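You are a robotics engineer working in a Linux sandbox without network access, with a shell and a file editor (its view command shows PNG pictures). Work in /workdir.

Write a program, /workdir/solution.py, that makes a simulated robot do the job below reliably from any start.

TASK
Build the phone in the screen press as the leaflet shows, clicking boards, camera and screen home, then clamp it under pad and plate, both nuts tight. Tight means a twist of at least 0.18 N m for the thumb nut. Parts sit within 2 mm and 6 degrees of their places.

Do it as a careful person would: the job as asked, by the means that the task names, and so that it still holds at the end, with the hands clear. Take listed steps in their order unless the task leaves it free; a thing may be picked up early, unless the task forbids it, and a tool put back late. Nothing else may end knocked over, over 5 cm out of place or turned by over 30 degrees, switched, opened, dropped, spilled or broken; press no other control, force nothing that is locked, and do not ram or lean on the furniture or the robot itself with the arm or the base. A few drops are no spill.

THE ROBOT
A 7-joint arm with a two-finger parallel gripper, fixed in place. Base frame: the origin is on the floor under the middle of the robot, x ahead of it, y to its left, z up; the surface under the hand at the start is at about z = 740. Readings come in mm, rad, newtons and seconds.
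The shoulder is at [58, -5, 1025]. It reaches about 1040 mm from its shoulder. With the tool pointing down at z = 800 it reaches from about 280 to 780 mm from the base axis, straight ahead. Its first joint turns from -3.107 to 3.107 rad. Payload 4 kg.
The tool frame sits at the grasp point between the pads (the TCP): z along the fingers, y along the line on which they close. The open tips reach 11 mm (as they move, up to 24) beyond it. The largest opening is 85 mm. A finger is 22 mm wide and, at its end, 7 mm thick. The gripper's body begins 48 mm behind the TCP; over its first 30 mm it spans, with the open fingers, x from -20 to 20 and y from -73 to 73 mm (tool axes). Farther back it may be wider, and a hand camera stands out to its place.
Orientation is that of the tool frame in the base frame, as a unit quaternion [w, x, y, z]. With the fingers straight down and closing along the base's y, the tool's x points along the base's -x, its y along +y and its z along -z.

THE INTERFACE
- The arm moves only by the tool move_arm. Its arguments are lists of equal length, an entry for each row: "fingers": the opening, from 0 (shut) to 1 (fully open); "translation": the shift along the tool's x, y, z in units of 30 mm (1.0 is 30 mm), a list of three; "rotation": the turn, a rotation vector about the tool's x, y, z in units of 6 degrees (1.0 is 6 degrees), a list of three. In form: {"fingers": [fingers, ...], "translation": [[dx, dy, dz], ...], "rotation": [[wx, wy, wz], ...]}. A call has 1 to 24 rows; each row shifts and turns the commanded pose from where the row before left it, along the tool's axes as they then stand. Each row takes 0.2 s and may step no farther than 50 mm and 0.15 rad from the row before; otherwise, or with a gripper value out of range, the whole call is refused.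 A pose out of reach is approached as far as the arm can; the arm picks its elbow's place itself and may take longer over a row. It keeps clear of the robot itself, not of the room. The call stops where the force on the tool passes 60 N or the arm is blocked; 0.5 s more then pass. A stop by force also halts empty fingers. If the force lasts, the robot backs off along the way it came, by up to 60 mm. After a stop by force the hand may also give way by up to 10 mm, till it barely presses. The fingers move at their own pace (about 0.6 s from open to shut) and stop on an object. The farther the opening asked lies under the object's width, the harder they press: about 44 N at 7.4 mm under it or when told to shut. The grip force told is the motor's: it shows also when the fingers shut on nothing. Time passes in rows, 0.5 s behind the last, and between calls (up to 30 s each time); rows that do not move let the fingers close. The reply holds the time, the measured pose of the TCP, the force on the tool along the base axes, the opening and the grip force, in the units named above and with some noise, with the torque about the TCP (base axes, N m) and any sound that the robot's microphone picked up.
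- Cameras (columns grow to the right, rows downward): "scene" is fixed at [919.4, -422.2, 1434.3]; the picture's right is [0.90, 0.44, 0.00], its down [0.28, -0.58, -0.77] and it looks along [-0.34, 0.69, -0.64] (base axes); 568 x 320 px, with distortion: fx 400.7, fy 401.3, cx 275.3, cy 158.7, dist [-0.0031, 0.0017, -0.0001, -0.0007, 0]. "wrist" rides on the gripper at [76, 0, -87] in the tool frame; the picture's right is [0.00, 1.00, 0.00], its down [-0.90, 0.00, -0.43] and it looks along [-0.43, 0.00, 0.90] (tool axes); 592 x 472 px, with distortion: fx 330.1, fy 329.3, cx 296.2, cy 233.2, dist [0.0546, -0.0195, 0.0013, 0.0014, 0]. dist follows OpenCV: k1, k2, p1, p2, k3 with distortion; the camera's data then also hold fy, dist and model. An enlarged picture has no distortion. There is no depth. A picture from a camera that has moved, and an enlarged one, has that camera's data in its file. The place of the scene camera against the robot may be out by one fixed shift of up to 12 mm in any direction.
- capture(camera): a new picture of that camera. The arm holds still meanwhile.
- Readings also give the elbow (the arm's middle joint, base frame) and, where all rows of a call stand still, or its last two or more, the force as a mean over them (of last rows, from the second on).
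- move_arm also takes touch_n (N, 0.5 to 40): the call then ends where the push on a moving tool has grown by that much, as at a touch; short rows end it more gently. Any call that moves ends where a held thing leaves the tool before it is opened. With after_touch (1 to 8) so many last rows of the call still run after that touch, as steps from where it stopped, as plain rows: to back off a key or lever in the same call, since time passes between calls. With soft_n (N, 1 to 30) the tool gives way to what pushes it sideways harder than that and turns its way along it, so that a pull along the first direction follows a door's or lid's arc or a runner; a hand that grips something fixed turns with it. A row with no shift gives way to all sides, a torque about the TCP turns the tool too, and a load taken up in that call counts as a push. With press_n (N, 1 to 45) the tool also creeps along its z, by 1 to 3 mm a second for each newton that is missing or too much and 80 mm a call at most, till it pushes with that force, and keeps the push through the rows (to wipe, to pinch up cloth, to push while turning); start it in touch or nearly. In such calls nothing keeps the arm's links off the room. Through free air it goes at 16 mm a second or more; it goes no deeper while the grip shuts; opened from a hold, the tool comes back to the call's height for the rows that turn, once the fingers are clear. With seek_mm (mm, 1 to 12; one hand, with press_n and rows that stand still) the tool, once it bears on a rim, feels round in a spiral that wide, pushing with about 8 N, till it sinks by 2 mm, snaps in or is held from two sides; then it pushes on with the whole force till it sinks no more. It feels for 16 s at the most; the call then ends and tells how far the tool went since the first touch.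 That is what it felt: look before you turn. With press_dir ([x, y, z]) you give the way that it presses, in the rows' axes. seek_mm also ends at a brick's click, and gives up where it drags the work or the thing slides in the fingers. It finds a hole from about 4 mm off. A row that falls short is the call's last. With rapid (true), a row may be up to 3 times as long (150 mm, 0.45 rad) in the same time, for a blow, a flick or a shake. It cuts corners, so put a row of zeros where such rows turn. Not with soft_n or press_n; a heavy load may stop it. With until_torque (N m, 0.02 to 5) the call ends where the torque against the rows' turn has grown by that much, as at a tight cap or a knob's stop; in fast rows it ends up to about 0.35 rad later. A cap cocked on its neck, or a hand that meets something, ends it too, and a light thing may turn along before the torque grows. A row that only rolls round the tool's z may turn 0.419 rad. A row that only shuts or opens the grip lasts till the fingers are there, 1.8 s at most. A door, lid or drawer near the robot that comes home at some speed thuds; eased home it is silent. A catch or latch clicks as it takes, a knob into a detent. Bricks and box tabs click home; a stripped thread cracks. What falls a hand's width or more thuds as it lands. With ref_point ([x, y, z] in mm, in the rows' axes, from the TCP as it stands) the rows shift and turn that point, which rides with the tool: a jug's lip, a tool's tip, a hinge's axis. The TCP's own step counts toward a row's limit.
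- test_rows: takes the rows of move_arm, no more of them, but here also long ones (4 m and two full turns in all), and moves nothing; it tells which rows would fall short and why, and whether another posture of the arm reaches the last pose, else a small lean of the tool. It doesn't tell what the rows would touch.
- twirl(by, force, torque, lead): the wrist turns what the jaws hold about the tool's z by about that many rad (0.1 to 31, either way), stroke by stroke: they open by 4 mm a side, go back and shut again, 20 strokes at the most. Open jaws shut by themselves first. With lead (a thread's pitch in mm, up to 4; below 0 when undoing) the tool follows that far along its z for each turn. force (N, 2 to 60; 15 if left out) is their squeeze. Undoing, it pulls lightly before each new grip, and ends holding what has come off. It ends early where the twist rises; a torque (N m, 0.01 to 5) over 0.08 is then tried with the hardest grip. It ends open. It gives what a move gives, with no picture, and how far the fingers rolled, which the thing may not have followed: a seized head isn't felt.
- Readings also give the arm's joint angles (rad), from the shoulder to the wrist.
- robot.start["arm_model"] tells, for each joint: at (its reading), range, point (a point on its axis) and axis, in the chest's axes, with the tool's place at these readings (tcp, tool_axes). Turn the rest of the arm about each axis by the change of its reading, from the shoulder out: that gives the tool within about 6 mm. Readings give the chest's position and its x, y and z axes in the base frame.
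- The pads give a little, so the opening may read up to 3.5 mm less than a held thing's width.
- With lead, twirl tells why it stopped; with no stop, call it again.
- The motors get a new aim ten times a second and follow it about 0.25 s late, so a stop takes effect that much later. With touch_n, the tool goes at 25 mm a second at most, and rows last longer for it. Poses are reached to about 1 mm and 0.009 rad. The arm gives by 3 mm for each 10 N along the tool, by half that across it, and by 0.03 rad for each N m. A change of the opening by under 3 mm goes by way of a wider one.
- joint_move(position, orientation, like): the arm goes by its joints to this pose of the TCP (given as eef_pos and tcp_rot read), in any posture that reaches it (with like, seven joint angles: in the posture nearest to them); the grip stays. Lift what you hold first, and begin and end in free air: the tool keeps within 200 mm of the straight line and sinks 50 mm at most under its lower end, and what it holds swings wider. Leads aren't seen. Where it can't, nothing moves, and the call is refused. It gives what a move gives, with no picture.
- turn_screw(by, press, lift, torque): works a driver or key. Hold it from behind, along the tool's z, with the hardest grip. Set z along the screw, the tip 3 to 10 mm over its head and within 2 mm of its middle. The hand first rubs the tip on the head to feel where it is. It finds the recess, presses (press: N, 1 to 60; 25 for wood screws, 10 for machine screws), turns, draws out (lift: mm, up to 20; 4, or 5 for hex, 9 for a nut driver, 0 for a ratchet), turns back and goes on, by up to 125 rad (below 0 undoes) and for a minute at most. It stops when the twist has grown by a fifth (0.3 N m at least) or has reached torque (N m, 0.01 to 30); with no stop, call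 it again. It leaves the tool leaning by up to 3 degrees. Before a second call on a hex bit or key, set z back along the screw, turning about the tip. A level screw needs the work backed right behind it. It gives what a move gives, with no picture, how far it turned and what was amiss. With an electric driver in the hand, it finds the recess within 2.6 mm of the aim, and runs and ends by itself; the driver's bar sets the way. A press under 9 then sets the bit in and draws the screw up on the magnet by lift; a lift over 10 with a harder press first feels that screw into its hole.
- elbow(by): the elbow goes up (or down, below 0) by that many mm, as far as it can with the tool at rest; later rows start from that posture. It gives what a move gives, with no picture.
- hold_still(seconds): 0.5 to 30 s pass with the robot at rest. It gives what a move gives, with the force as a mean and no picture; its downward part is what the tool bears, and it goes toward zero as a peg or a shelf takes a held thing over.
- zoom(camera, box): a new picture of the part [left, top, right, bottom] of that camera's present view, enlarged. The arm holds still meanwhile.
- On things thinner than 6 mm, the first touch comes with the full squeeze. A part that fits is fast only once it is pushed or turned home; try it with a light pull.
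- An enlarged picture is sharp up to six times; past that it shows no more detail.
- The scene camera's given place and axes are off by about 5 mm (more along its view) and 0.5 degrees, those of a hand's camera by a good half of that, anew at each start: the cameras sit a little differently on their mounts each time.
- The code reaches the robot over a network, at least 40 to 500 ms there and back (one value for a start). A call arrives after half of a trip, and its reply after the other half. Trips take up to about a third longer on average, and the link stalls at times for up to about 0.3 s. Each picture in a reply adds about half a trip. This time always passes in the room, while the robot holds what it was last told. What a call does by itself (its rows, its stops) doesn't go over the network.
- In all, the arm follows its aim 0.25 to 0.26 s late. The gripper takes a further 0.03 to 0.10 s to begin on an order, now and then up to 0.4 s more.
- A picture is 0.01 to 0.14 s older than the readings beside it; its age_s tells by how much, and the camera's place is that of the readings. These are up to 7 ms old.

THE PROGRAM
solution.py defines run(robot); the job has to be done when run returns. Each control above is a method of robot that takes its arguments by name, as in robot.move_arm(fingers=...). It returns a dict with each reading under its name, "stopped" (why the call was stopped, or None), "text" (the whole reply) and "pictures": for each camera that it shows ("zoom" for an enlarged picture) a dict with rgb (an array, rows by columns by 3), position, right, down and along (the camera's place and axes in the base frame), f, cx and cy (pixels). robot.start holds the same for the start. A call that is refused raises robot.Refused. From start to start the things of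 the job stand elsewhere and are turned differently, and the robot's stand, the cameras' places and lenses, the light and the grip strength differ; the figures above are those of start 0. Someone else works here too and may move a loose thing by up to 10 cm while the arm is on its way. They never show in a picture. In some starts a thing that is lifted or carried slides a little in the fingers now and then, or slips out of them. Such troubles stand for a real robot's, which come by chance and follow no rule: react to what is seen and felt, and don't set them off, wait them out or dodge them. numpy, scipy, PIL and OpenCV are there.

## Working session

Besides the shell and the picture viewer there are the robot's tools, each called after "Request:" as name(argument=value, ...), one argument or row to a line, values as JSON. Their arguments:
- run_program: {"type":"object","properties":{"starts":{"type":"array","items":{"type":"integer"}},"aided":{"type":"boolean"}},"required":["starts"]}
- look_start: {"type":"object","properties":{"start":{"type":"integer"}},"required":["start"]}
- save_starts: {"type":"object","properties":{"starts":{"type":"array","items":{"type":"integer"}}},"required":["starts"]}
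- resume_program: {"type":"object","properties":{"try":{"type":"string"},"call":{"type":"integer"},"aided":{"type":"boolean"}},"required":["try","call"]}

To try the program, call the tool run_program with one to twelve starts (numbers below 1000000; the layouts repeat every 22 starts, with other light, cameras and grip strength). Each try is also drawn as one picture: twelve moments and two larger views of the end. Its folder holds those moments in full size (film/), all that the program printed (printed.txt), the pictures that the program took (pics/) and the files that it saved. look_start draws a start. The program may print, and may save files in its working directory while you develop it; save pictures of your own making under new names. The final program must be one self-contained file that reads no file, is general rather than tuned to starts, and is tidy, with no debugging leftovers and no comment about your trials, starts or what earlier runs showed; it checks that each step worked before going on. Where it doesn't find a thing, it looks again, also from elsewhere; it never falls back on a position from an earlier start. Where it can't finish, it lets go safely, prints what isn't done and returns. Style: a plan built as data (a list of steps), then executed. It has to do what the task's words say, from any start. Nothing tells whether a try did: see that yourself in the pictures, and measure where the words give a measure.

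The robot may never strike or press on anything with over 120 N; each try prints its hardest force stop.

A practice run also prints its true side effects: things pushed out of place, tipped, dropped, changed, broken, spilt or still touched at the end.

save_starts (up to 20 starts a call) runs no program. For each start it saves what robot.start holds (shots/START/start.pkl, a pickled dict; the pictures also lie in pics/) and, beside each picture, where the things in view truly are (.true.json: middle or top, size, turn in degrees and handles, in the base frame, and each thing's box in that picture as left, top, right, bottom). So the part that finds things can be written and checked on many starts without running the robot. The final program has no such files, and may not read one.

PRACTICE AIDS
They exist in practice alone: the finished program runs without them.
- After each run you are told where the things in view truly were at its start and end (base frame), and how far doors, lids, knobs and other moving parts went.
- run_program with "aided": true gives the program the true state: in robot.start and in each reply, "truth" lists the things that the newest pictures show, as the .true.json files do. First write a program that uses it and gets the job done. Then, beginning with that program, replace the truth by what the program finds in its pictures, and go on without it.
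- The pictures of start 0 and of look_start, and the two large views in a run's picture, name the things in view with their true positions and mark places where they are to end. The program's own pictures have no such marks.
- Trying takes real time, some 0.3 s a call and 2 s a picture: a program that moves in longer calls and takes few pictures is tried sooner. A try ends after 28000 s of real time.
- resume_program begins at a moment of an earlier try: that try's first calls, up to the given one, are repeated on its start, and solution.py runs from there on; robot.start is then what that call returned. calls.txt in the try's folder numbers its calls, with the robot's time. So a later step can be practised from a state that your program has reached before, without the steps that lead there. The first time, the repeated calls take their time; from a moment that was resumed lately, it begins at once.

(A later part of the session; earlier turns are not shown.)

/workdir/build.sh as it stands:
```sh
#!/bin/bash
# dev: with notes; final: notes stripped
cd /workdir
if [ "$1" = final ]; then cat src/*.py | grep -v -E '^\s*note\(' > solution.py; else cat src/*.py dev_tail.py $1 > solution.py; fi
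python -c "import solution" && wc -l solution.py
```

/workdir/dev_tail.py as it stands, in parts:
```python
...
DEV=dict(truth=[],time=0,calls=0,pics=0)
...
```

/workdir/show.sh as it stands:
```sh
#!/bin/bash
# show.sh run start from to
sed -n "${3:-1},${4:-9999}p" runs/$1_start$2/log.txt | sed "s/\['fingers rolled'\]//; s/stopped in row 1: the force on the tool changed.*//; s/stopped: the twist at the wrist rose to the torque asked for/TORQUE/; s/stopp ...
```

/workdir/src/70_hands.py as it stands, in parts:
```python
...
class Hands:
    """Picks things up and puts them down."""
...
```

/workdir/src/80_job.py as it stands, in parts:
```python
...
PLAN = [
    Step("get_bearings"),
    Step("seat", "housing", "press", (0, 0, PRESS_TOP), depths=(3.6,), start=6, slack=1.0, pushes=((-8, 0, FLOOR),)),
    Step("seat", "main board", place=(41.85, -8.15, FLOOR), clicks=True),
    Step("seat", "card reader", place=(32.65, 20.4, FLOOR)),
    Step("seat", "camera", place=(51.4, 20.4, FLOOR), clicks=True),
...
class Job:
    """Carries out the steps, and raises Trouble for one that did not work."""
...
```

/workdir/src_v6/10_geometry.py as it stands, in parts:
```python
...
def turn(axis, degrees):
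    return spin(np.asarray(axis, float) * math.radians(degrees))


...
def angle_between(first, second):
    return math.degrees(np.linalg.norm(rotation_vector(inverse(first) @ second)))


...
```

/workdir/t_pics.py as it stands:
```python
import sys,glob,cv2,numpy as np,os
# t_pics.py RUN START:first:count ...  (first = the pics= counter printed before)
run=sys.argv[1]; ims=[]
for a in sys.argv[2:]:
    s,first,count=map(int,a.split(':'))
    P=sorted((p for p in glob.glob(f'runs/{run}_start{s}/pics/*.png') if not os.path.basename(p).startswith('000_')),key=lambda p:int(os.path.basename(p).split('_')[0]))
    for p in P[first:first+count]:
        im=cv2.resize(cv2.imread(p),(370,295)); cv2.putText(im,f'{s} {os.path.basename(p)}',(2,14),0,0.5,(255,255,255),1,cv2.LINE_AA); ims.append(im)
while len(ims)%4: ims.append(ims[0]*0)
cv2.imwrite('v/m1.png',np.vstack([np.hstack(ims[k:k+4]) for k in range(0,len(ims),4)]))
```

Request:
run_program(
  starts=[110,111,112,113,114,115,116,117,118,119],
  aided=true,
)

```text
start 110: the program ran to its end; ended at 2233 s after 1317 calls; force stops 0; side effects: none; picture: runs/026_start110/film.png
truly, at the start (base frame, mm): phone housing middle [537.0, 453.0, 749.0], turned -45.0 degrees; card reader middle [721.0, 7.0, 756.0], turned -45.0 degrees; loudspeaker middle [707.0, 99.0, 756.0], turned -45.0 degrees; vibration motor middle [742.0, 64.0, 756.0], turned -45.0 degrees; phone battery middle [438.0, 437.0, 758.0], turned 47.0 degrees; foam pad middle [902.0, 181.0, 749.0], turned 26.0 degrees; pressure plate middle [555.0, 180.0, 757.0], turned -45.0 degrees; main board middle [494.0, 354.0, 758.0], turned 127.0 degrees; charging board middle [651.0, 78.0, 756.0], turned -45.0 degrees; selfie camera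 middle [686.0, 42.0, 756.0], turned -45.0 degrees; new screen middle [475.0, 390.0, 753.0], turned -45.0 degrees; thumb nut middle [693.0, -53.0, 752.0], turned 141.0 degrees; thumb nut middle [672.0, 373.0, 754.0], turned -174.0 degrees
truly, at the end (base frame, mm): phone housing middle [649.0, 271.0, 769.0], turned -45.0 degrees; foam pad middle [649.0, 271.0, 780.0], turned -45.0 degrees; pressure plate middle [648.0, 270.0, 788.0], turned -45.0 degrees; new screen middle [649.0, 271.0, 773.0], turned -45.0 degrees; thumb nut middle [706.0, 213.0, 800.0], turned -23.0 degrees; thumb nut middle [591.0, 330.0, 800.0], turned 54.0 degrees; blue job board middle [620.0, 244.0, 746.0], turned -45.0 degrees; screen press middle [649.0, 271.0, 773.0], turned -45.0 degrees; screen leaflet middle [801.0, 499.0, 873.0], turned -42.0 degrees
seat (camera): the arm was stopped on its way: dropped on purpose
seat (pad): the arm was stopped on its way: dropped on purpose
seat (plate): the arm was stopped on its way: dropped on purpose
The phone is built and clamped.
t=2233 calls=1317 pics=195

start 111: the program ran to its end; ended at 2395 s after 1667 calls; force stops 0; side effects: none; picture: runs/026_start111/film.png
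truly, at the start (base frame, mm): phone housing middle [248.0, 372.0, 749.0], turned -119.0 degrees; card reader middle [651.0, 7.0, 756.0], turned -45.0 degrees; loudspeaker middle [636.0, 99.0, 756.0], turned -45.0 degrees; vibration motor middle [672.0, 64.0, 756.0], turned -45.0 degrees; phone battery middle [386.0, 383.0, 758.0], turned 82.0 degrees; foam pad middle [841.0, 84.0, 749.0], turned -72.0 degrees; pressure plate middle [484.0, 180.0, 757.0], turned -45.0 degrees; main board middle [366.0, 505.0, 748.0], turned 7.0 degrees; charging board middle [580.0, 78.0, 756.0], turned -45.0 degrees; selfie camera middle [615.0, 42.0, 756.0], turned -45.0 degrees; new screen middle [404.0, 390.0, 753.0], turned -45.0 degrees; thumb nut middle [523.0, 14.0, 748.0], turned 129.0 degrees; thumb nut middle [466.0, 76.0, 748.0], turned 127.0 degrees; blue job board middle [548.0, 244.0, 746.0], turned -45.0 degrees; screen press middle [576.0, 272.0, 773.0], turned -45.0 degrees
truly, at the end (base frame, mm): phone housing middle [575.0, 272.0, 769.0], turned -46.0 degrees; foam pad middle [574.0, 273.0, 780.0], turned -46.0 degrees; pressure plate middle [574.0, 273.0, 788.0], turned -45.0 degrees; new screen middle [575.0, 272.0, 773.0], turned -46.0 degrees; thumb nut middle [517.0, 331.0, 800.0], turned 11.0 degrees; thumb nut middle [632.0, 214.0, 800.0], turned 9.0 degrees; blue job board middle [547.0, 244.0, 746.0], turned -45.0 degrees; screen press middle [575.0, 272.0, 773.0], turned -46.0 degrees; screen leaflet middle [795.0, 438.0, 873.0], turned -59.0 degrees
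seat (housing): the arm was stopped on its way: dropped on purpose
seat (housing): the arm was stopped on its way: dropped on purpose
seat (main board): the main board is not in the fingers
seat (camera): the arm was stopped on its way: dropped on purpose
seat (battery): the battery is not in the fingers
seat (battery): the arm was stopped on its way: dropped on purpose
seat (screen): the arm was stopped on its way: dropped on purpose
seat (pad): the pad is not in its place
seat (plate): the plate is not in the fingers
seat (plate): the plate is not in its place
seat (plate): the press is no longer where it was seen
letting go: the arm was stopped on its way: stopped in row 13: the held thing left the tool; the commanded pos
run down (nut 1): the nut 1 is no longer where it was seen
The phone is built and clamped.
t=2395 calls=1667 pics=294

start 112: the program ran to its end; ended at 1682 s after 1072 calls; force stops 0; side effects: none; picture: runs/026_start112/film.png
truly, at the start (base frame, mm): phone housing middle [467.0, 453.0, 749.0], turned -45.0 degrees; card reader middle [651.0, 7.0, 756.0], turned -45.0 degrees; loudspeaker middle [636.0, 99.0, 756.0], turned -45.0 degrees; vibration motor middle [672.0, 64.0, 756.0], turned -45.0 degrees; phone battery middle [392.0, 468.0, 756.0], turned -115.0 degrees; foam pad middle [854.0, 124.0, 750.0], turned 1.0 degrees; pressure plate middle [484.0, 180.0, 757.0], turned -45.0 degrees; main board middle [447.0, 358.0, 758.0], turned -164.0 degrees; charging board middle [580.0, 78.0, 756.0], turned -45.0 degrees; selfie camera middle [615.0, 42.0, 756.0], turned -45.0 degrees; new screen middle [404.0, 390.0, 753.0], turned -45.0 degrees; thumb nut middle [598.0, 7.0, 754.0], turned -149.0 degrees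; thumb nut middle [678.0, 320.0, 752.0], turned -14.0 degrees; screen press middle [576.0, 272.0, 773.0], turned -45.0 degrees; blue job board middle [548.0, 244.0, 746.0], turned -45.0 degrees; screen leaflet middle [725.0, 508.0, 873.0], turned -45.0 degrees
truly, at the end (base frame, mm): phone housing middle [577.0, 273.0, 769.0], turned -45.0 degrees; card reader middle [614.0, 265.0, 771.0], turned -45.0 degrees; loudspeaker middle [638.0, 100.0, 756.0], turned -49.0 degrees; vibration motor middle [672.0, 64.0, 756.0], turned -45.0 degrees; phone battery middle [690.0, 177.0, 749.0], turned -95.0 degrees; foam pad middle [855.0, 125.0, 750.0], turned 2.0 degrees; pressure plate middle [485.0, 181.0, 757.0], turned -45.0 degrees; main board middle [601.0, 238.0, 771.0], turned -45.0 degrees; charging board middle [581.0, 78.0, 756.0], turned -45.0 degrees; selfie camera middle [629.0, 251.0, 771.0], turned 135.0 degrees; new screen middle [405.0, 391.0, 753.0], turned -45.0 degrees; thumb nut middle [599.0, 7.0, 754.0], turned -149.0 degrees; thumb nut middle [678.0, 321.0, 751.0], turned -15.0 degrees; blue job board middle [549.0, 244.0, 746.0], turned -45.0 degrees; screen press middle [577.0, 273.0, 773.0], turned -45.0 degrees; screen leaflet middle [725.0, 508.0, 873.0], turned -45.0 degrees
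seat (housing): the arm was stopped on its way: stopped in row 18: the held thing left the tool; the commanded
seat (main board): the arm was stopped on its way: dropped on purpose
seat (card reader): the arm was stopped on its way: dropped on purpose
seat (camera): the arm was stopped on its way: dropped on purpose
seat (camera): the camera does not go home
seat (camera): the camera does not go home
seat (camera): the camera does not go home
seat (camera): the camera does not go home
seat (camera): the camera does not come to lie in a way that suits
seat (camera): the camera does not go home
seat (camera): the camera does not go home
seat (camera): the camera does not go home
seat (camera): the camera does not go home
Not done: seat (camera), seat (charging board), seat (motor), seat (speaker), seat (battery), seat (screen), s
t=1682 calls=1072 pics=228

start 113: the program ran to its end; ended at 2645 s after 1423 calls; force stops 0; side effects: none; picture: runs/026_start113/film.png
truly, at the start (base frame, mm): phone housing middle [467.0, 453.0, 749.0], turned -45.0 degrees; card reader middle [651.0, 7.0, 756.0], turned -45.0 degrees; loudspeaker middle [636.0, 99.0, 756.0], turned -45.0 degrees; vibration motor middle [672.0, 64.0, 756.0], turned -45.0 degrees; phone battery middle [407.0, 428.0, 758.0], turned 169.0 degrees; foam pad middle [747.0, 184.0, 750.0], turned 111.0 degrees; pressure plate middle [484.0, 180.0, 757.0], turned -45.0 degrees; main board middle [309.0, 270.0, 747.0], turned 163.0 degrees; charging board middle [580.0, 78.0, 756.0], turned -45.0 degrees; selfie camera middle [615.0, 42.0, 756.0], turned -45.0 degrees; new screen middle [404.0, 390.0, 753.0], turned -45.0 degrees; thumb nut middle [414.0, 128.0, 748.0], turned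 -112.0 degrees; thumb nut middle [612.0, -63.0, 748.0], turned -162.0 degrees
truly, at the end (base frame, mm): phone housing middle [574.0, 272.0, 769.0], turned -46.0 degrees; foam pad middle [573.0, 273.0, 780.0], turned 133.0 degrees; pressure plate middle [573.0, 272.0, 788.0], turned -46.0 degrees; new screen middle [574.0, 272.0, 773.0], turned -47.0 degrees; thumb nut middle [630.0, 212.0, 800.0], turned 137.0 degrees; thumb nut middle [517.0, 331.0, 800.0], turned 56.0 degrees; blue job board middle [547.0, 244.0, 746.0], turned -45.0 degrees; screen press middle [574.0, 272.0, 773.0], turned -46.0 degrees; screen leaflet middle [759.0, 475.0, 873.0], turned -59.0 degrees
seat (card reader): the arm was stopped on its way: dropped on purpose
seat (motor): the arm was stopped on its way: dropped on purpose
seat (screen): the arm was stopped on its way: dropped on purpose
seat (screen): the arm was stopped on its way: dropped on purpose
seat (screen): the arm was stopped on its way: dropped on purpose
seat (pad): the pad is not in its place
The phone is built and clamped.
t=2644 calls=1423 pics=257

start 114: the program ran to its end; ended at 2444 s after 1553 calls; force stops 0; side effects: none; picture: runs/026_start114/film.png
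truly, at the start (base frame, mm): phone housing middle [467.0, 523.0, 749.0], turned -45.0 degrees; card reader middle [651.0, 78.0, 756.0], turned -45.0 degrees; loudspeaker middle [636.0, 170.0, 756.0], turned -45.0 degrees; vibration motor middle [672.0, 134.0, 756.0], turned -45.0 degrees; phone battery middle [351.0, 329.0, 751.0], turned -15.0 degrees; foam pad middle [849.0, 203.0, 750.0], turned -123.0 degrees; pressure plate middle [484.0, 251.0, 757.0], turned -45.0 degrees; main board middle [210.0, 491.0, 743.0], turned -43.0 degrees; charging board middle [580.0, 148.0, 756.0], turned -45.0 degrees; selfie camera middle [615.0, 113.0, 756.0], turned -45.0 degrees; new screen middle [404.0, 461.0, 753.0], turned -45.0 degrees; thumb nut middle [651.0, 215.0, 754.0], turned -88.0 degrees; thumb nut middle [780.0, 293.0, 751.0], turned -167.0 degrees
truly, at the end (base frame, mm): phone housing middle [577.0, 343.0, 769.0], turned -46.0 degrees; foam pad middle [577.0, 343.0, 780.0], turned 134.0 degrees; pressure plate middle [577.0, 342.0, 788.0], turned -45.0 degrees; new screen middle [577.0, 343.0, 773.0], turned -46.0 degrees; thumb nut middle [519.0, 401.0, 800.0], turned 147.0 degrees; thumb nut middle [634.0, 284.0, 800.0], turned 137.0 degrees; blue job board middle [548.0, 315.0, 746.0], turned -45.0 degrees; screen press middle [577.0, 343.0, 773.0], turned -45.0 degrees; screen leaflet middle [683.0, 577.0, 873.0], turned -39.0 degrees
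seat (card reader): the arm was stopped on its way: dropped on purpose
seat (motor): the arm was stopped on its way: dropped on purpose
seat (battery): the arm was stopped on its way: dropped on purpose
seat (pad): the arm was stopped on its way: dropped on purpose
run down (nut 2): the arm was stopped on its way: stopped in row 9: the held thing left the tool; the commande
run down (nut 2): the nut 2 does not settle on its stud
The phone is built and clamped.
t=2444 calls=1553 pics=246

start 115: the program ran to its end; ended at 2645 s after 1570 calls; force stops 0; side effects: none; picture: runs/026_start115/film.png
truly, at the start (base frame, mm): phone housing middle [254.0, 563.0, 746.0], turned 40.0 degrees; card reader middle [651.0, 149.0, 756.0], turned -45.0 degrees; loudspeaker middle [636.0, 240.0, 756.0], turned -45.0 degrees; vibration motor middle [672.0, 205.0, 756.0], turned -45.0 degrees; phone battery middle [425.0, 549.0, 758.0], turned -61.0 degrees; foam pad middle [813.0, 204.0, 749.0], turned -141.0 degrees; pressure plate middle [484.0, 322.0, 757.0], turned -45.0 degrees; main board middle [685.0, 309.0, 749.0], turned -53.0 degrees; charging board middle [580.0, 219.0, 756.0], turned -45.0 degrees; selfie camera middle [615.0, 184.0, 756.0], turned -45.0 degrees; new screen middle [404.0, 532.0, 753.0], turned -45.0 degrees; thumb nut middle [853.0, 345.0, 748.0], turned -103.0 degrees; thumb nut middle [717.0, 346.0, 754.0], turned 46.0 degrees
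truly, at the end (base frame, mm): phone housing middle [578.0, 413.0, 769.0], turned -45.0 degrees; foam pad middle [577.0, 413.0, 780.0], turned -46.0 degrees; pressure plate middle [577.0, 413.0, 788.0], turned -45.0 degrees; new screen middle [578.0, 413.0, 773.0], turned -45.0 degrees; thumb nut middle [635.0, 355.0, 800.0], turned 120.0 degrees; thumb nut middle [520.0, 472.0, 800.0], turned -139.0 degrees; blue job board middle [549.0, 385.0, 746.0], turned -45.0 degrees; screen press middle [578.0, 413.0, 773.0], turned -45.0 degrees; screen leaflet middle [711.0, 635.0, 873.0], turned -43.0 degrees
seat (housing): the arm was stopped on its way: dropped on purpose
seat (camera): the arm was stopped on its way: dropped on purpose
seat (battery): the arm was stopped on its way: dropped on purpose
seat (battery): the battery is not in the fingers
seat (pad): the arm was stopped on its way: dropped on purpose
seat (pad): the arm was stopped on its way: dropped on purpose
The phone is built and clamped.
t=2645 calls=1570 pics=227

start 116: the program ran to its end; ended at 2629 s after 1656 calls; force stops 0; side effects: none; picture: runs/026_start116/film.png
truly, at the start (base frame, mm): phone housing middle [502.0, 559.0, 749.0], turned -45.0 degrees; card reader middle [686.0, 113.0, 756.0], turned -45.0 degrees; loudspeaker middle [672.0, 205.0, 756.0], turned -45.0 degrees; vibration motor middle [707.0, 170.0, 756.0], turned -45.0 degrees; phone battery middle [356.0, 349.0, 746.0], turned 109.0 degrees; foam pad middle [854.0, 256.0, 750.0], turned -137.0 degrees; pressure plate middle [520.0, 286.0, 757.0], turned -45.0 degrees; main board middle [490.0, 612.0, 754.0], turned -74.0 degrees; charging board middle [615.0, 184.0, 756.0], turned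 -45.0 degrees; selfie camera middle [651.0, 148.0, 756.0], turned -45.0 degrees; new screen middle [440.0, 496.0, 753.0], turned -45.0 degrees; thumb nut middle [709.0, 17.0, 752.0], turned -166.0 degrees; thumb nut middle [672.0, 455.0, 754.0], turned 1.0 degrees
truly, at the end (base frame, mm): phone housing middle [612.0, 379.0, 769.0], turned -45.0 degrees; foam pad middle [613.0, 379.0, 780.0], turned 135.0 degrees; pressure plate middle [612.0, 379.0, 788.0], turned -45.0 degrees; new screen middle [612.0, 379.0, 773.0], turned -45.0 degrees; thumb nut middle [669.0, 320.0, 800.0], turned 40.0 degrees; thumb nut middle [554.0, 437.0, 800.0], turned -41.0 degrees; blue job board middle [584.0, 350.0, 746.0], turned -45.0 degrees; screen press middle [612.0, 379.0, 773.0], turned -45.0 degrees; screen leaflet middle [776.0, 551.0, 873.0], turned -45.0 degrees
seat (housing): the arm was stopped on its way: dropped on purpose
seat (housing): the arm was stopped on its way: dropped on purpose
seat (housing): the arm was stopped on its way: dropped on purpose
seat (camera): the arm was stopped on its way: dropped on purpose
seat (camera): the camera is not in the fingers
seat (charging board): the arm was stopped on its way: dropped on purpose
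seat (motor): the arm was stopped on its way: stopped in row 18: the held thing left the tool; the commanded p
run down (nut 1): the arm was stopped on its way: stopped in row 9: the held thing left the tool; the commande
The phone is built and clamped.
t=2629 calls=1656 pics=296

start 117: the program ran to its end; ended at 2480 s after 1646 calls; force stops 0; side effects: none; picture: runs/026_start117/film.png
truly, at the start (base frame, mm): phone housing middle [396.0, 594.0, 749.0], turned -45.0 degrees; card reader middle [580.0, 148.0, 756.0], turned -45.0 degrees; loudspeaker middle [566.0, 240.0, 756.0], turned -45.0 degrees; vibration motor middle [601.0, 205.0, 756.0], turned -45.0 degrees; phone battery middle [374.0, 262.0, 746.0], turned 48.0 degrees; foam pad middle [562.0, 64.0, 744.0], turned 138.0 degrees; pressure plate middle [414.0, 322.0, 757.0], turned -45.0 degrees; main board middle [447.0, 580.0, 754.0], turned 22.0 degrees; charging board middle [509.0, 219.0, 756.0], turned -45.0 degrees; selfie camera middle [544.0, 184.0, 756.0], turned -45.0 degrees; new screen middle [334.0, 532.0, 753.0], turned -45.0 degrees; thumb nut middle [564.0, 494.0, 754.0], turned 113.0 degrees; thumb nut middle [707.0, 142.0, 748.0], turned -94.0 degrees; blue job board middle [477.0, 385.0, 746.0], turned -45.0 degrees; screen press middle [506.0, 414.0, 773.0], turned -45.0 degrees
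truly, at the end (base frame, mm): phone housing middle [503.0, 413.0, 769.0], turned -45.0 degrees; foam pad middle [503.0, 413.0, 780.0], turned 135.0 degrees; pressure plate middle [502.0, 414.0, 788.0], turned -45.0 degrees; new screen middle [503.0, 413.0, 773.0], turned -45.0 degrees; thumb nut middle [446.0, 472.0, 800.0], turned 2.0 degrees; thumb nut middle [561.0, 355.0, 800.0], turned 138.0 degrees; blue job board middle [476.0, 386.0, 746.0], turned -45.0 degrees; screen press middle [504.0, 414.0, 773.0], turned -45.0 degrees; screen leaflet middle [673.0, 633.0, 873.0], turned -57.0 degrees
seat (main board): the arm was stopped on its way: dropped on purpose
seat (main board): the arm was stopped on its way: dropped on purpose
seat (main board): the arm was stopped on its way: dropped on purpose
seat (main board): the main board is not in the fingers
seat (main board): the arm was stopped on its way: dropped on purpose
run down (nut 2): the arm was stopped on its way: dropped on purpose
The phone is built and clamped.
t=2480 calls=1646 pics=286

start 118: the program ran to its end; ended at 3356 s after 1775 calls; force stops 0; side effects: none; picture: runs/026_start118/film.png
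truly, at the start (base frame, mm): phone housing middle [248.0, 370.0, 743.0], turned -44.0 degrees; card reader middle [615.0, 113.0, 756.0], turned -45.0 degrees; loudspeaker middle [601.0, 205.0, 756.0], turned -45.0 degrees; vibration motor middle [636.0, 170.0, 756.0], turned -45.0 degrees; phone battery middle [273.0, 545.0, 749.0], turned -66.0 degrees; foam pad middle [697.0, 280.0, 750.0], turned 83.0 degrees; pressure plate middle [449.0, 286.0, 757.0], turned -45.0 degrees; main board middle [364.0, 420.0, 753.0], turned -59.0 degrees; charging board middle [544.0, 184.0, 756.0], turned -45.0 degrees; selfie camera middle [580.0, 148.0, 756.0], turned -45.0 degrees; new screen middle [370.0, 496.0, 753.0], turned -45.0 degrees; thumb nut middle [814.0, 306.0, 748.0], turned -99.0 degrees; thumb nut middle [481.0, 137.0, 748.0], turned -174.0 degrees; blue job board middle [513.0, 350.0, 746.0], turned -45.0 degrees; screen press middle [541.0, 378.0, 773.0], turned -45.0 degrees
truly, at the end (base frame, mm): phone housing middle [543.0, 379.0, 769.0], turned -45.0 degrees; foam pad middle [543.0, 378.0, 780.0], turned 134.0 degrees; pressure plate middle [543.0, 378.0, 788.0], turned -45.0 degrees; new screen middle [543.0, 379.0, 773.0], turned -45.0 degrees; thumb nut middle [485.0, 437.0, 800.0], turned 132.0 degrees; thumb nut middle [600.0, 320.0, 800.0], turned 104.0 degrees; blue job board middle [513.0, 350.0, 746.0], turned -45.0 degrees; screen press middle [542.0, 379.0, 773.0], turned -45.0 degrees; screen leaflet middle [704.0, 605.0, 873.0], turned -40.0 degrees
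seat (housing): the arm was stopped on its way: dropped on purpose
seat (main board): the arm was stopped on its way: dropped on purpose
seat (motor): the arm was stopped on its way: dropped on purpose
seat (speaker): the arm was stopped on its way: dropped on purpose
seat (speaker): the arm was stopped on its way: dropped on purpose
The phone is built and clamped.
t=3356 calls=1775 pics=359

start 119: the program ran to its end; ended at 2679 s after 1845 calls; force stops 0; side effects: none; picture: runs/026_start119/film.png
truly, at the start (base frame, mm): phone housing middle [502.0, 417.0, 749.0], turned -45.0 degrees; card reader middle [686.0, -28.0, 756.0], turned -45.0 degrees; loudspeaker middle [672.0, 64.0, 756.0], turned -45.0 degrees; vibration motor middle [707.0, 28.0, 756.0], turned -45.0 degrees; phone battery middle [342.0, 392.0, 749.0], turned 8.0 degrees; foam pad middle [806.0, 120.0, 750.0], turned -45.0 degrees; pressure plate middle [520.0, 145.0, 757.0], turned -45.0 degrees; main board middle [481.0, 401.0, 753.0], turned 57.0 degrees; charging board middle [615.0, 42.0, 756.0], turned -45.0 degrees; selfie camera middle [651.0, 7.0, 756.0], turned -45.0 degrees; new screen middle [440.0, 355.0, 753.0], turned -45.0 degrees; thumb nut middle [871.0, 49.0, 751.0], turned 56.0 degrees; thumb nut middle [822.0, -56.0, 748.0], turned 166.0 degrees; blue job board middle [583.0, 209.0, 746.0], turned -45.0 degrees; screen press middle [612.0, 237.0, 773.0], turned -45.0 degrees
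truly, at the end (base frame, mm): phone housing middle [613.0, 236.0, 769.0], turned -45.0 degrees; foam pad middle [614.0, 235.0, 780.0], turned -45.0 degrees; pressure plate middle [614.0, 235.0, 788.0], turned -45.0 degrees; new screen middle [613.0, 236.0, 773.0], turned -45.0 degrees; thumb nut middle [671.0, 178.0, 800.0], turned 84.0 degrees; thumb nut middle [556.0, 295.0, 800.0], turned 22.0 degrees; blue job board middle [585.0, 208.0, 746.0], turned -45.0 degrees; screen press middle [614.0, 236.0, 773.0], turned -45.0 degrees; screen leaflet middle [829.0, 396.0, 873.0], turned -40.0 degrees
seat (camera): the arm was stopped on its way: dropped on purpose
seat (charging board): the arm was stopped on its way: dropped on purpose
seat (speaker): the speaker is not in its place
seat (speaker): the arm was stopped on its way: dropped on purpose
seat (speaker): the speaker does not go home
seat (speaker): there is no way to get at the speaker
seat (speaker): there is no way to get at the speaker
seat (speaker): there is no way to get at the speaker
seat (speaker): there is no way to get at the speaker
seat (battery): the arm was stopped on its way: dropped on purpose
The phone is built and clamped.
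t=2678 calls=1845 pics=285
```

```bash
cd /workdir; ls runs/026_start112 | head; n=$(grep -n "== seat (camera)" runs/026_start112/log.txt | head -1 | cut -d: -f1); ./show.sh 026 112 $n $((n+75)) | cut -c1-170
```

```text
calls.txt
film
film.png
log.txt
pics
printed.txt
solution.py
== seat (camera) t=616 calls=386 pics=109
  look camera q 0.92 err [ 0.9  0.  -0.5] yaw -0 tilt 1/0 
       level q 0.92 dz -0.01 tilt 1.27 err [ 0.9  0.  -0.5] yaw -0 tilt 0/0
  pick camera q 0.87 moved [0.14 0.17 0.  ] skew 0.0 slant 0.0 cost 0.0
   closed 16.3 24.2 [-0.24 -0.    0.1 ] [ 0.13 -0.05  0.01]
    ! let go in row 7 of 15 z 84
seat (camera): the arm was stopped on its way: dropped on purpose
  look camera q 0.0 err [ -4.6 123.8  31.3] yaw 12 tilt 27/0 sidesideside
  look camera q 0.0 err [-23.7 101.   17.4] yaw -33 tilt 43/0 
  comb camera [(0.67, array([619.,  95., 746.])), (0.31, array([629., 100., 766.])), (0.26, array([623.,  98., 745.])), (0.23, array([636., 
  look camera q 0.91 err [ 0.4 -0.6 -0.5] yaw 1 tilt 1/0 
       level q 0.9 dz -0.01 tilt 1.22 err [ 0.5 -0.6 -0.5] yaw 1 tilt 0/0
  review press q 0.77 [-0.    0.02  0.   -0.   -0.   -0.  ]
== seat (camera) t=698 calls=421 pics=122
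  look camera q 0.92 err [ 0.3 -0.7 -0.4] yaw -0 tilt 1/0 
       level q 0.92 dz -0.1 tilt 1.28 err [ 0.3 -0.8 -0.5] yaw 0 tilt 0/0
  look camera q 0.84 err [ 0.6 -0.5 -0.1] yaw 0 tilt 1/0 
       level q 0.78 dz -0.39 tilt 1.18 err [ 0.5 -0.6 -0.5] yaw 1 tilt 0/0
  aside camera to [210.   4.   6.] yaw 180.0 tilt 0.0
  pick camera q 0.92 moved [-0.15  0.22  0.  ] skew 0.0 slant 25.0 cost 2.5
   closed 16.5 24.4 [ 0.38 -0.    0.19] [-0.01  0.1   0.1 ]
  look camera q 0.92 err [ 1.1 -0.1 -0.4] yaw -0 tilt 1/0 
       level q 0.9 dz -0.14 tilt 0.83 err [ 1.1 -0.1 -0.5] yaw -0 tilt 0/0
  look camera q 0.93 err [ 1.1 -0.  -0.4] yaw -0 tilt 1/0 
       level q 0.91 dz -0.16 tilt 1.02 err [ 1.1 -0.  -0.5] yaw -0 tilt 0/0
  pick camera q 0.89 moved [-0.09  0.04  0.  ] skew 0.0 slant 0.0 cost 0.0
   closed 16.5 23.9 [-0.27 -0.    0.2 ] [ 0.06 -0.16 -0.07]
   gauge q 0.77 [-1.73  0.19 -0.06  0.17 -0.24 -0.27] err [-0.4 -0.5 -1. ] yaw 1 tilt 0/1
   base housing q 0.65 [-0.17 -0.12  0.04] lack 3.1
   down [-0.58 -1.01  6.12] slack 3.7 [-0.8 -0.5  1.2]
   ring [-1.73 -1.9   5.82] [ 0.1 -0.9  4.2]
   ring [-2.37 -1.79  5.72] [ 1.6 -0.5  3.1]
   touch [0.98 0.28 2.65] [-0.67 -0.69  4.01] 1
   rub [0.64 0.26 2.05] [-1.5 -0.6  3. ] 1
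   rub [1.33 1.2  1.95] [-0.7  0.9  3.9] 1
   push [0.23 1.7  0.45] [0.27 0.69 7.99] 1
   touch [0.28 0.68 0.65] [-0.98 -0.31  2.79] 1
   push [0.36 0.76 0.46] [-1.65 -0.71 17.04] 1
   touch [-0.01  0.25  0.45] [-0.53 -0.45  4.1 ] 1
   push [-0.    0.28  0.36] [-2.4   0.47 29.5 ] 1
seat (camera): the camera does not go home
  review press q 0.65 [-0.07  0.15  0.    0.    0.    0.  ]
== seat (camera) t=863 calls=543 pics=136
  look camera q 0.86 err [ 0.7 -0.7 -0.6] yaw -0 tilt 2/0 
       level q 0.86 dz 0.08 tilt 2.46 err [ 0.8 -0.7 -0.5] yaw 0 tilt 0/0
   touch [-0.06  0.1   0.46] [ 0.04 -0.43  4.12] 1
   push [-0.06  0.1   0.36] [-0.88 -0.28  8.08] 1
   touch [-0.31 -0.62  0.26] [-0.96 -0.14  2.95] 1
   push [-0.23 -0.65  0.16] [-1.83 -0.16 17.29] 1
   touch [0.09 0.28 0.26] [-0.78 -0.66  3.01] 1
   push [0.18 0.34 0.06] [-1.64 -1.29 28.46] 1
seat (camera): the camera does not go home
  review press q 0.81 [ 0.4  -0.03 -0.   -0.   -0.    0.02]
== seat (camera) t=916 calls=584 pics=140
  look camera q 0.84 err [ 0.2 -0.5 -0.4] yaw 0 tilt 2/0 
       level q 0.82 dz -0.11 tilt 2.34 err [ 0.2 -0.4 -0.5] yaw 0 tilt 0/0
   touch [ 1.04 -0.62  0.26] [ 0.65 -0.72  3.75] 1
   push [ 0.78 -0.5   0.26] [-0.44 -0.47  7.64] 1
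   touch [-0.68  0.32  0.46] [-0.97 -0.18  3.09] 1
   push [-0.68  0.35  0.36] [-1.11 -0.86 17.46] 1
   touch [ 0.12 -0.38  0.16] [-0.49  0.26  3.82] 1
   push [ 0.1  -0.41  0.06] [-1.7  -0.11 27.35] 1
seat (camera): the camera does not go home
  review press q 0.65 [-0.27  0.4   0.   -0.   -0.   -0.  ]
== seat (camera) t=971 calls=626 pics=144
  look camera q 0.84 err [ 0.6  0.1 -0.5] yaw -0 tilt 2/0 
       level q 0.83 dz -0.01 tilt 2.31 err [ 0.7  0.1 -0.5] yaw 0 tilt 0/0
   touch [1.42 0.58 0.25] [ 0.72 -0.14  3.04] 1
   push [1.32 0.48 0.15] [-0.53  0.06  8.18] 1
   touch [-0.56  0.45  0.35] [-0.67 -0.16  4.14] 1
   push [-0.57  0.48  0.26] [-1.3  -0.92 18.52] 1
   touch [-0.66  1.25  0.25] [-0.09 -0.24  4.04] 1
   push [-0.54  1.33  0.06] [-2.48 -0.72 28.64] 1
seat (camera): the camera does not go home
  review press q 0.74 [ 0.15 -0.19  0.    0.   -0.    0.03]
== seat (camera) t=1026 calls=668 pics=148
```

```bash
cd /workdir && n=$(grep -n "== seat (speaker)" runs/026_start119/log.txt | head -1 | cut -d: -f1); m=$(grep -n "== seat (battery)" runs/026_start119/log.txt | head -1 | cut -d: -f1); ./show.sh 026 119 $n $m | grep -v -E "level q|review|rub" | cut -c1-150 | head -120
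```

```text
== seat (speaker) t=705 calls=495 pics=115
  look speaker q 0.9 err [ 0.  -1.4  0.1] yaw -0 tilt 0/0 
  pick speaker q 0.82 moved [ 0.02  0.24 -0.  ] skew 0.0 slant 0.0 cost 1.59
   closed 19.3 17.9 [ 0.33 -0.    0.44] [0.06 0.08 0.08]
   gauge q 0.62 [-0.04 -2.51 -0.17 -0.3  -0.09  0.61] err [-1.5  0.  -0.3] yaw 0 tilt 0/1
   base housing q 0.94 [ 0.06 -0.02 -0.01] lack 1.4
   down [0.51 0.66 1.88] slack 2.0 [-0.5 -0.4  0.4]
   touch [0.64 0.32 1.71] [ 0.24 -0.26  3.2 ] 3
   push [-1.64  0.18  1.51] [-1.71 -1.65  7.5 ] 3
   touch [-1.07  1.17  1.51] [0.06 0.44 2.9 ] 3
   push [-1.96 -0.15  0.71] [-0.36  0.06 17.07] 3
   check speaker q 0.33 [ 0.13 -0.32]
  look speaker q 0.83 err [ 0.4 -1.5  0.5] yaw 0 tilt 11/10 
  look speaker q 0.67 err [-2.4  1.3 -0.7] yaw -0 tilt 11/10 
seat (speaker): the speaker is not in its place
== seat (speaker) t=787 calls=568 pics=128
  look speaker q 0.62 err [-1.6 -3.  -0.1] yaw 0 tilt 11/10 
  look speaker q 0.81 err [ 0.4 -1.5  0.2] yaw 0 tilt 11/10 
  aside speaker to [-150.   84.    6.] yaw -0.0 tilt 0.0
  pick speaker q 0.76 moved [ 0.    0.62 -0.  ] skew 0.0 slant 4.19 cost 3.84
   closed 16.2 18.7 [ 0.54 -0.    0.3 ] [ 0.03 -0.07  0.16]
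    ! let go in row 11 of 13 z 37
seat (speaker): the arm was stopped on its way: dropped on purpose
  look speaker q 0.89 err [ 0.5 -0.7 -0.3] yaw -0 tilt 0/0 
== seat (speaker) t=841 calls=613 pics=137
  look speaker q 0.85 err [ 0.6 -0.9 -0.2] yaw -0 tilt 0/0 
  pick speaker q 0.85 moved [-0.02 -0.03  0.  ] skew 0.0 slant 0.0 cost 1.59
   closed 19.1 18.1 [ 0.59 -0.    0.02] [0.17 0.05 0.16]
   gauge q 0.66 [ 0.22 -2.55 -0.03 -0.37 -0.07  0.15] err [-1.7 -0.4 -0.5] yaw -0 tilt 0/1
   base housing q 0.92 [ 0.37 -0.27 -0.07] lack 1.4
   down [-0.18  0.61  1.61] slack 2.0 [-0.7 -0.9  0.7]
   touch [-0.73 -0.09  1.51] [0.17 0.3  3.83] 3
   push [-1.45 -0.96  1.21] [-0.95 -1.51  8.62] 3
   touch [-0.86  0.65  1.61] [-0.81 -0.39  3.89] 3
   push [-1.14  0.64  1.31] [-1.42 -1.34 16.68] 3
   touch [1.27 0.51 1.91] [0.03 0.22 3.6 ] 3
   push [-1.04 -0.73  0.91] [-2.51 -1.02 29.22] 3
seat (speaker): the speaker does not go home
== seat (speaker) t=937 calls=700 pics=144
  look speaker q 0.68 err [-3.4 -1.1 -6.2] yaw -0 tilt 8/9 
  look speaker q 0.69 err [-3.1 -1.1 -5.9] yaw -0 tilt 8/9 
seat (speaker): there is no way to get at the speaker
== seat (speaker) t=984 calls=713 pics=150
  look speaker q 0.69 err [-3.  -1.  -5.8] yaw -0 tilt 8/9 
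  look speaker q 0.69 err [-3.  -1.3 -5.9] yaw -0 tilt 8/9 
seat (speaker): there is no way to get at the speaker
== seat (speaker) t=1031 calls=726 pics=156
  look speaker q 0.67 err [-2.9 -1.1 -5.8] yaw -0 tilt 7/9 
  look speaker q 0.69 err [-3.1 -1.2 -5.9] yaw -0 tilt 8/9 
seat (speaker): there is no way to get at the speaker
== seat (speaker) t=1078 calls=739 pics=162
  look speaker q 0.69 err [-0.1  0.3  3. ] yaw 0 tilt 9/9 
  look speaker q 0.6 err [-1.5  0.6 -6.3] yaw -1 tilt 7/9 
seat (speaker): there is no way to get at the speaker
== seat (speaker) t=1119 calls=752 pics=168
  look speaker q 0.62 err [-3.   1.3 -0.8] yaw 0 tilt 11/9 
   touch [1.07 0.91 1.61] [0.47 0.47 2.86] 3
   push [-1.43 -0.19  1.31] [-1.67 -0.13  8.37] 3
   touch [-1.17  0.99  1.21] [-1.25  0.16  4.09] 3
   push [-0.93  0.93  0.91] [-2.2  -1.2  18.69] 3
   touch [-0.87  0.99  1.41] [ 0.6  -0.03  3.64] 3
   push [-0.36  0.51  0.81] [-1.83 -0.36 29.72] 3
   check speaker q 0.46 [ 0.47 -0.92]
== seat (battery) t=1177 calls=798 pics=172
```

```bash
cd /workdir; grep -H -E "aside (camera|card|motor|speaker)" runs/02[3-5]*/printed.txt runs/026*/log.txt | sed 's/runs\///; s/\/[a-z]*.txt://' | cut -c1-100; grep -E "gauge" runs/026_start119/log.txt | cut -c1-120;  python t_pics.py 026 112:109:2 112:136:2 112:130:4
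```

```text
023_start44  aside camera to [131.84   5.25  17.98] yaw -30.0 tilt 93.0
023_start44  aside card reader to [ 272.16 -121.25   17.68] yaw 150.0 tilt 93.0
023_start44  aside speaker to [152.75   6.16  16.43] yaw -60.0 tilt 93.0
023_start45  aside camera to [187.84  17.25  17.98] yaw -30.0 tilt 93.0
023_start45  aside card reader to [259.84 -50.75  17.68] yaw -30.0 tilt 93.0
023_start45  aside motor to [143.84  21.25  16.43] yaw -30.0 tilt 93.0
023_start47  aside camera to [259.84 -50.75  17.98] yaw -30.0 tilt 93.0
023_start47  aside card reader to [259.84 -50.75  17.68] yaw -30.0 tilt 93.0
023_start48  aside motor to [211.84   1.25  16.43] yaw -30.0 tilt 93.0
023_start48  aside speaker to [191.84   5.25  16.43] yaw -30.0 tilt 93.0
023_start48  aside card reader to [255.84 -50.75  17.68] yaw -30.0 tilt 93.0
023_start48  aside camera to [255.84 -50.75  17.98] yaw -30.0 tilt 93.0
023_start49  aside speaker to [163.84   5.25  16.43] yaw -30.0 tilt 93.0
023_start49  aside card reader to [259.84 -50.75  17.68] yaw -30.0 tilt 93.0
023_start49  aside motor to [255.84 -42.75  16.43] yaw -30.0 tilt 93.0
023_start50  aside card reader to [260.75 -49.84  17.68] yaw -60.0 tilt 93.0
023_start50  aside motor to [131.84   5.25  16.43] yaw -30.0 tilt 93.0
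023_start50  aside speaker to [131.84   5.25  16.43] yaw -30.0 tilt 93.0
023_start51  aside card reader to [260.5  -52.    17.68] yaw -0.0 tilt 93.0
023_start52  aside card reader to [259.84 -50.75  17.68] yaw -30.0 tilt 93.0
023_start52  aside motor to [255.84 -38.75  16.43] yaw -30.0 tilt 93.0
023_start53  aside motor to [163.84  17.25  16.43] yaw -30.0 tilt 93.0
024_start66  aside card reader to [-143.5    84.     19.53] yaw -180.0 tilt 93.0
024_start67  aside card reader to [162.  16.   6.] yaw 180.0 tilt 0.0
024_start67  aside card reader to [146.  60.   6.] yaw 90.0 tilt 0.0
024_start69  aside speaker to [210.   0.   6.] yaw 0.0 tilt 0.0
024_start69  aside speaker to [210.   0.   6.] yaw 0.0 tilt 0.0
024_start69  aside speaker to [207.84   1.25  16.43] yaw -30.0 tilt 93.0
024_start71  aside camera to [147.84  17.25  21.03] yaw 60.0 tilt 93.0
024_start71  aside camera to [147.84  17.25  19.83] yaw 150.0 tilt 93.0
025_start88  aside card reader to [-146.   84.    6.] yaw -90.0 tilt 0.0
025_start89  aside speaker to [-134.   68.    6.] yaw 0.0 tilt 0.0
025_start91  aside motor to [207.84  13.25  16.43] yaw -30.0 tilt 93.0
025_start92  aside card reader to [-143.5    84.     19.18] yaw 90.0 tilt 93.0
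025_start96  aside motor to [-146.   84.    6.] yaw -90.0 tilt 0.0
026_start112  aside camera to [210.   4.   6.] yaw 180.0 tilt 0.0
026_start113  aside card reader to [-146.   84.    6.] yaw 90.0 tilt 0.0
026_start113  aside motor to [214.   0.   6.] yaw 0.0 tilt 0.0
026_start116  aside camera to [162.   4.   6.] yaw -90.0 tilt 0.0
026_start118  aside speaker to [130.   0.   6.] yaw -90.0 tilt 0.0
026_start118  aside speaker to [126. -44.   6.] yaw -90.0 tilt 0.0
026_start119  aside speaker to [-150.   84.    6.] yaw -0.0 tilt 0.0
026_start119  aside speaker to [150.  20.   6.] yaw -0.0 tilt 0.0
   gauge q 0.8 [-0.8  -0.69 -0.22 -0.   -0.25  0.14] err [-0.6 -0.6 -0.1] yaw -0 tilt 0/0
   gauge q 0.68 [ 0.23 -0.44  0.18  0.11 -0.68 -0.4 ] err [-0.3 -1.1  0.3] yaw 0 tilt 1/0
   gauge q 0.87 [-0.21 -0.53 -0.19  0.05 -0.7  -0.07] err [-0.2 -1.3 -0.8] yaw -0 tilt 1/3
   gauge q 0.94 [-0.57 -0.54 -0.5   0.14 -0.04  0.1 ] err [-0.9 -1.  -0.3] yaw -0 tilt 0/0
   gauge q 0.85 [-0.66 -0.53 -0.32  0.09 -1.16  0.12] err [-0.2 -1.  -0.8] yaw -0 tilt 1/0
   gauge q 0.85 [ 0.47 -0.54 -0.1   0.13  0.14  0.09] err [-0.2 -1.7 -1. ] yaw -0 tilt 0/0
   gauge q 0.62 [-0.04 -2.51 -0.17 -0.3  -0.09  0.61] err [-1.5  0.  -0.3] yaw 0 tilt 0/1
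   gauge q 0.66 [ 0.22 -2.55 -0.03 -0.37 -0.07  0.15] err [-1.7 -0.4 -0.5] yaw -0 tilt 0/1
   gauge q 0.77 [-0.22 -0.49 -0.21 -0.3  -0.14  0.14] err [-0.5 -0.9 -0.2] yaw 0 tilt 0/0
   gauge q 0.76 [-0.68 -0.53 -0.38  0.02  0.07  0.27] err [-0.8 -0.7 -0.6] yaw -0 tilt 0/1
   gauge q 0.48 [-0.3  -0.34 -0.19 -0.08  0.28  0.  ] err [ 0.1 -0.9 -0.3] yaw -0 tilt 0/0
   gauge q 0.97 [-0.36 -0.53 -0.24  0.13 -0.12  0.12] err [-0.6 -0.7 -0.9] yaw -0 tilt 0/1
   gauge q 0.95 [-0.37 -0.69 -0.17  0.26 -0.62  0.09] err [-0.5 -0.7  0.2] yaw -0 tilt 0/0
   gauge q 0.76 [ 0.41 -0.44 -0.1  -0.09 -0.39 -0.02] err [ 0.9 -1.2 -0.1] yaw 0 tilt 0/0
   gauge q 0.75 [-0.45 -0.51 -0.05  0.1  -0.33  0.  ] err [ 0.2 -1.  -0.3] yaw 0 tilt 0/1
```

View /workdir/v/m1.png

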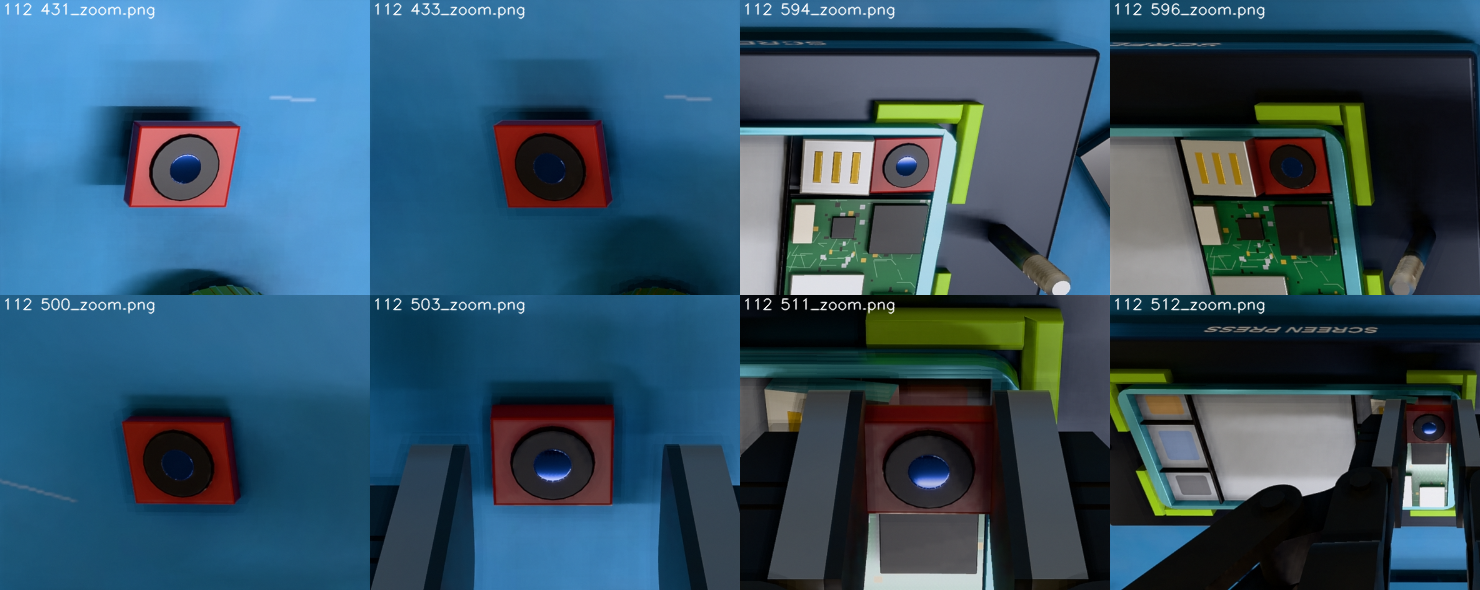

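```bash
cd /workdir && n=$(grep -n "== seat (camera)" runs/026_start112/log.txt | sed -n 6p | cut -d: -f1); ./show.sh 026 112 $n $((n+60)) | grep -v "level q" | cut -c1-150 | head -40; grep -c . runs/026_start112/calls.txt; sed -n 520,545p runs/026_start112/calls.txt | cut -c1-160; grep -n "!" runs/026_start112/log.txt | cut -c1-150
```

```text
== seat (camera) t=1026 calls=668 pics=148
  look camera q 0.82 err [ 0.8  0.2 -0.4] yaw 0 tilt 3/0 
  look camera q 0.83 err [ 0.8  0.1 -0.2] yaw 0 tilt 2/0 
  drag camera [ 3.53 -3.54  0.  ] (5, 0) 0
  look camera q 0.87 err [ 0.2  0.1 -0.2] yaw -0 tilt 1/0 
  look camera q 0.87 err [ 0.1 -0.1 -0.6] yaw -0 tilt 2/0 
  look camera q 0.85 err [ 0.2 -0.1 -0.6] yaw -0 tilt 1/0 
  drag camera [ 5. -0.  0.] (5, 0) 0
  look camera q 0.8 err [ 0.8 -0.2 -0.2] yaw -0 tilt 2/0 
  look camera q 0.84 err [ 0.7 -0.4 -0.5] yaw -0 tilt 2/0 
  look camera q 0.84 err [ 0.7 -0.4 -0.5] yaw -0 tilt 3/0 
  drag camera [-0. -5.  0.] (5, 5) 0
  look camera q 0.88 err [ 0.3 -0.4 -0.4] yaw 0 tilt 2/0 
  look camera q 0.88 err [ 0.3 -0.4 -0.3] yaw 0 tilt 1/0 
  look camera q 0.88 err [ 0.4 -0.5 -0.6] yaw -0 tilt 1/0 
  drag camera [ 5. -0.  0.] (5, 0) 0
  look camera q 0.83 err [ 0.3  0.2 -0.5] yaw -0 tilt 2/0 
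  look camera q 0.84 err [ 0.5  0.2 -0.1] yaw -0 tilt 2/0 
  look camera q 0.85 err [ 0.5  0.1 -0. ] yaw 0 tilt 1/0 
  drag camera [-0. -5.  0.] (5, 5) 0
  look camera q 0.87 err [ 1.  -0.3 -0.1] yaw -0 tilt 1/0 
  look camera q 0.82 err [ 1.1 -0.3 -0.5] yaw 0 tilt 2/0 
  look camera q 0.87 err [ 1.  -0.3 -0.5] yaw -0 tilt 2/0 
  drag camera [ 5. -0.  0.] (5, 0) 0
  look camera q 0.83 err [ 1.  -0.4 -0.5] yaw 0 tilt 2/0 
  look camera q 0.86 err [ 0.8 -0.5 -0.4] yaw -0 tilt 3/0 
  look camera q 0.84 err [ 0.9 -0.4 -0.3] yaw -0 tilt 2/0 
  drag camera [-0. -5.  0.] (5, 5) 0
  look camera q 0.9 err [ 0.4 -0.7 -0.5] yaw 0 tilt 2/0 
  look camera q 0.9 err [ 0.4 -0.7 -0.4] yaw -0 tilt 2/0 
  look camera q 0.92 err [ 0.5 -0.8 -0.2] yaw -0 tilt 2/0 
  drag camera [ 5. -0.  0.] (5, 0) 0
  look camera q 0.89 err [ 0.9 -0.5 -0.3] yaw -0 tilt 2/0 
  look camera q 0.86 err [ 0.9 -0.5 -0.5] yaw -0 tilt 2/0 
  look camera q 0.89 err [ 0.9 -0.6 -0.5] yaw -0 tilt 2/0 
1072
520 833.4 s move_arm
521 834.7 s move_arm
522 836.1 s move_arm
523 837.0 s move_arm
524 837.9 s move_arm
525 839.3 s move_arm
526 841.8 s move_arm
527 843.1 s move_arm
528 844.5 s move_arm
529 845.9 s move_arm
530 847.2 s move_arm
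531 848.6 s move_arm
532 849.9 s move_arm
533 851.2 s move_arm
534 852.5 s move_arm
535 853.9 s move_arm
536 855.0 s move_arm
537 855.9 s move_arm
538 856.9 s move_arm
539 858.8 s move_arm
540 860.4 s move_arm
541 860.6 s zoom
542 862.7 s move_arm
543 862.9 s zoom
544 864.7 s move_arm
545 865.0 s zoom
43:    ! 132 stopped in row 18: the held thing left the tool; the commanded pose is now the measured one
68:    ! let go in row 4 of 7 z 39
91:    ! 272 heard: snap | stopped in row 1: the force on the tool changed by as much as was asked; the commanded pose now lies on the row's line, as 
101:    ! let go in row 7 of 17 z 84
134:    ! let go in row 7 of 15 z 84
```

```bash
cd /workdir && cat > x_flip.py <<'EOF'

_places=Job.places
def places(self,step):
    P=_places(self,step)
    if step.thing=='camera':
        if 'cam0' not in DEV: DEV['cam0']=1; th=self.things['camera']; th.pose=min((th.pose,th.pose@turn(Z,180)),key=lambda p:angle_between(p,P[0]))
        if self.things['camera'].pose is not None and angle_between(self.things['camera'].pose,P[0])<20 and not DEV.get('up'): return P[1:]
    return P
Job.places=places
_lg=Hands.let_go
def lg(self):
    if self.held.name=='camera': DEV['up']=1
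    _lg(self)
Hands.let_go=lg
PLAN[:]=[PLAN[0],PLAN[1],replace(PLAN[4],tries=2)]
EOF
./build.sh x_flip.py
```

```text
2475 solution.py
```

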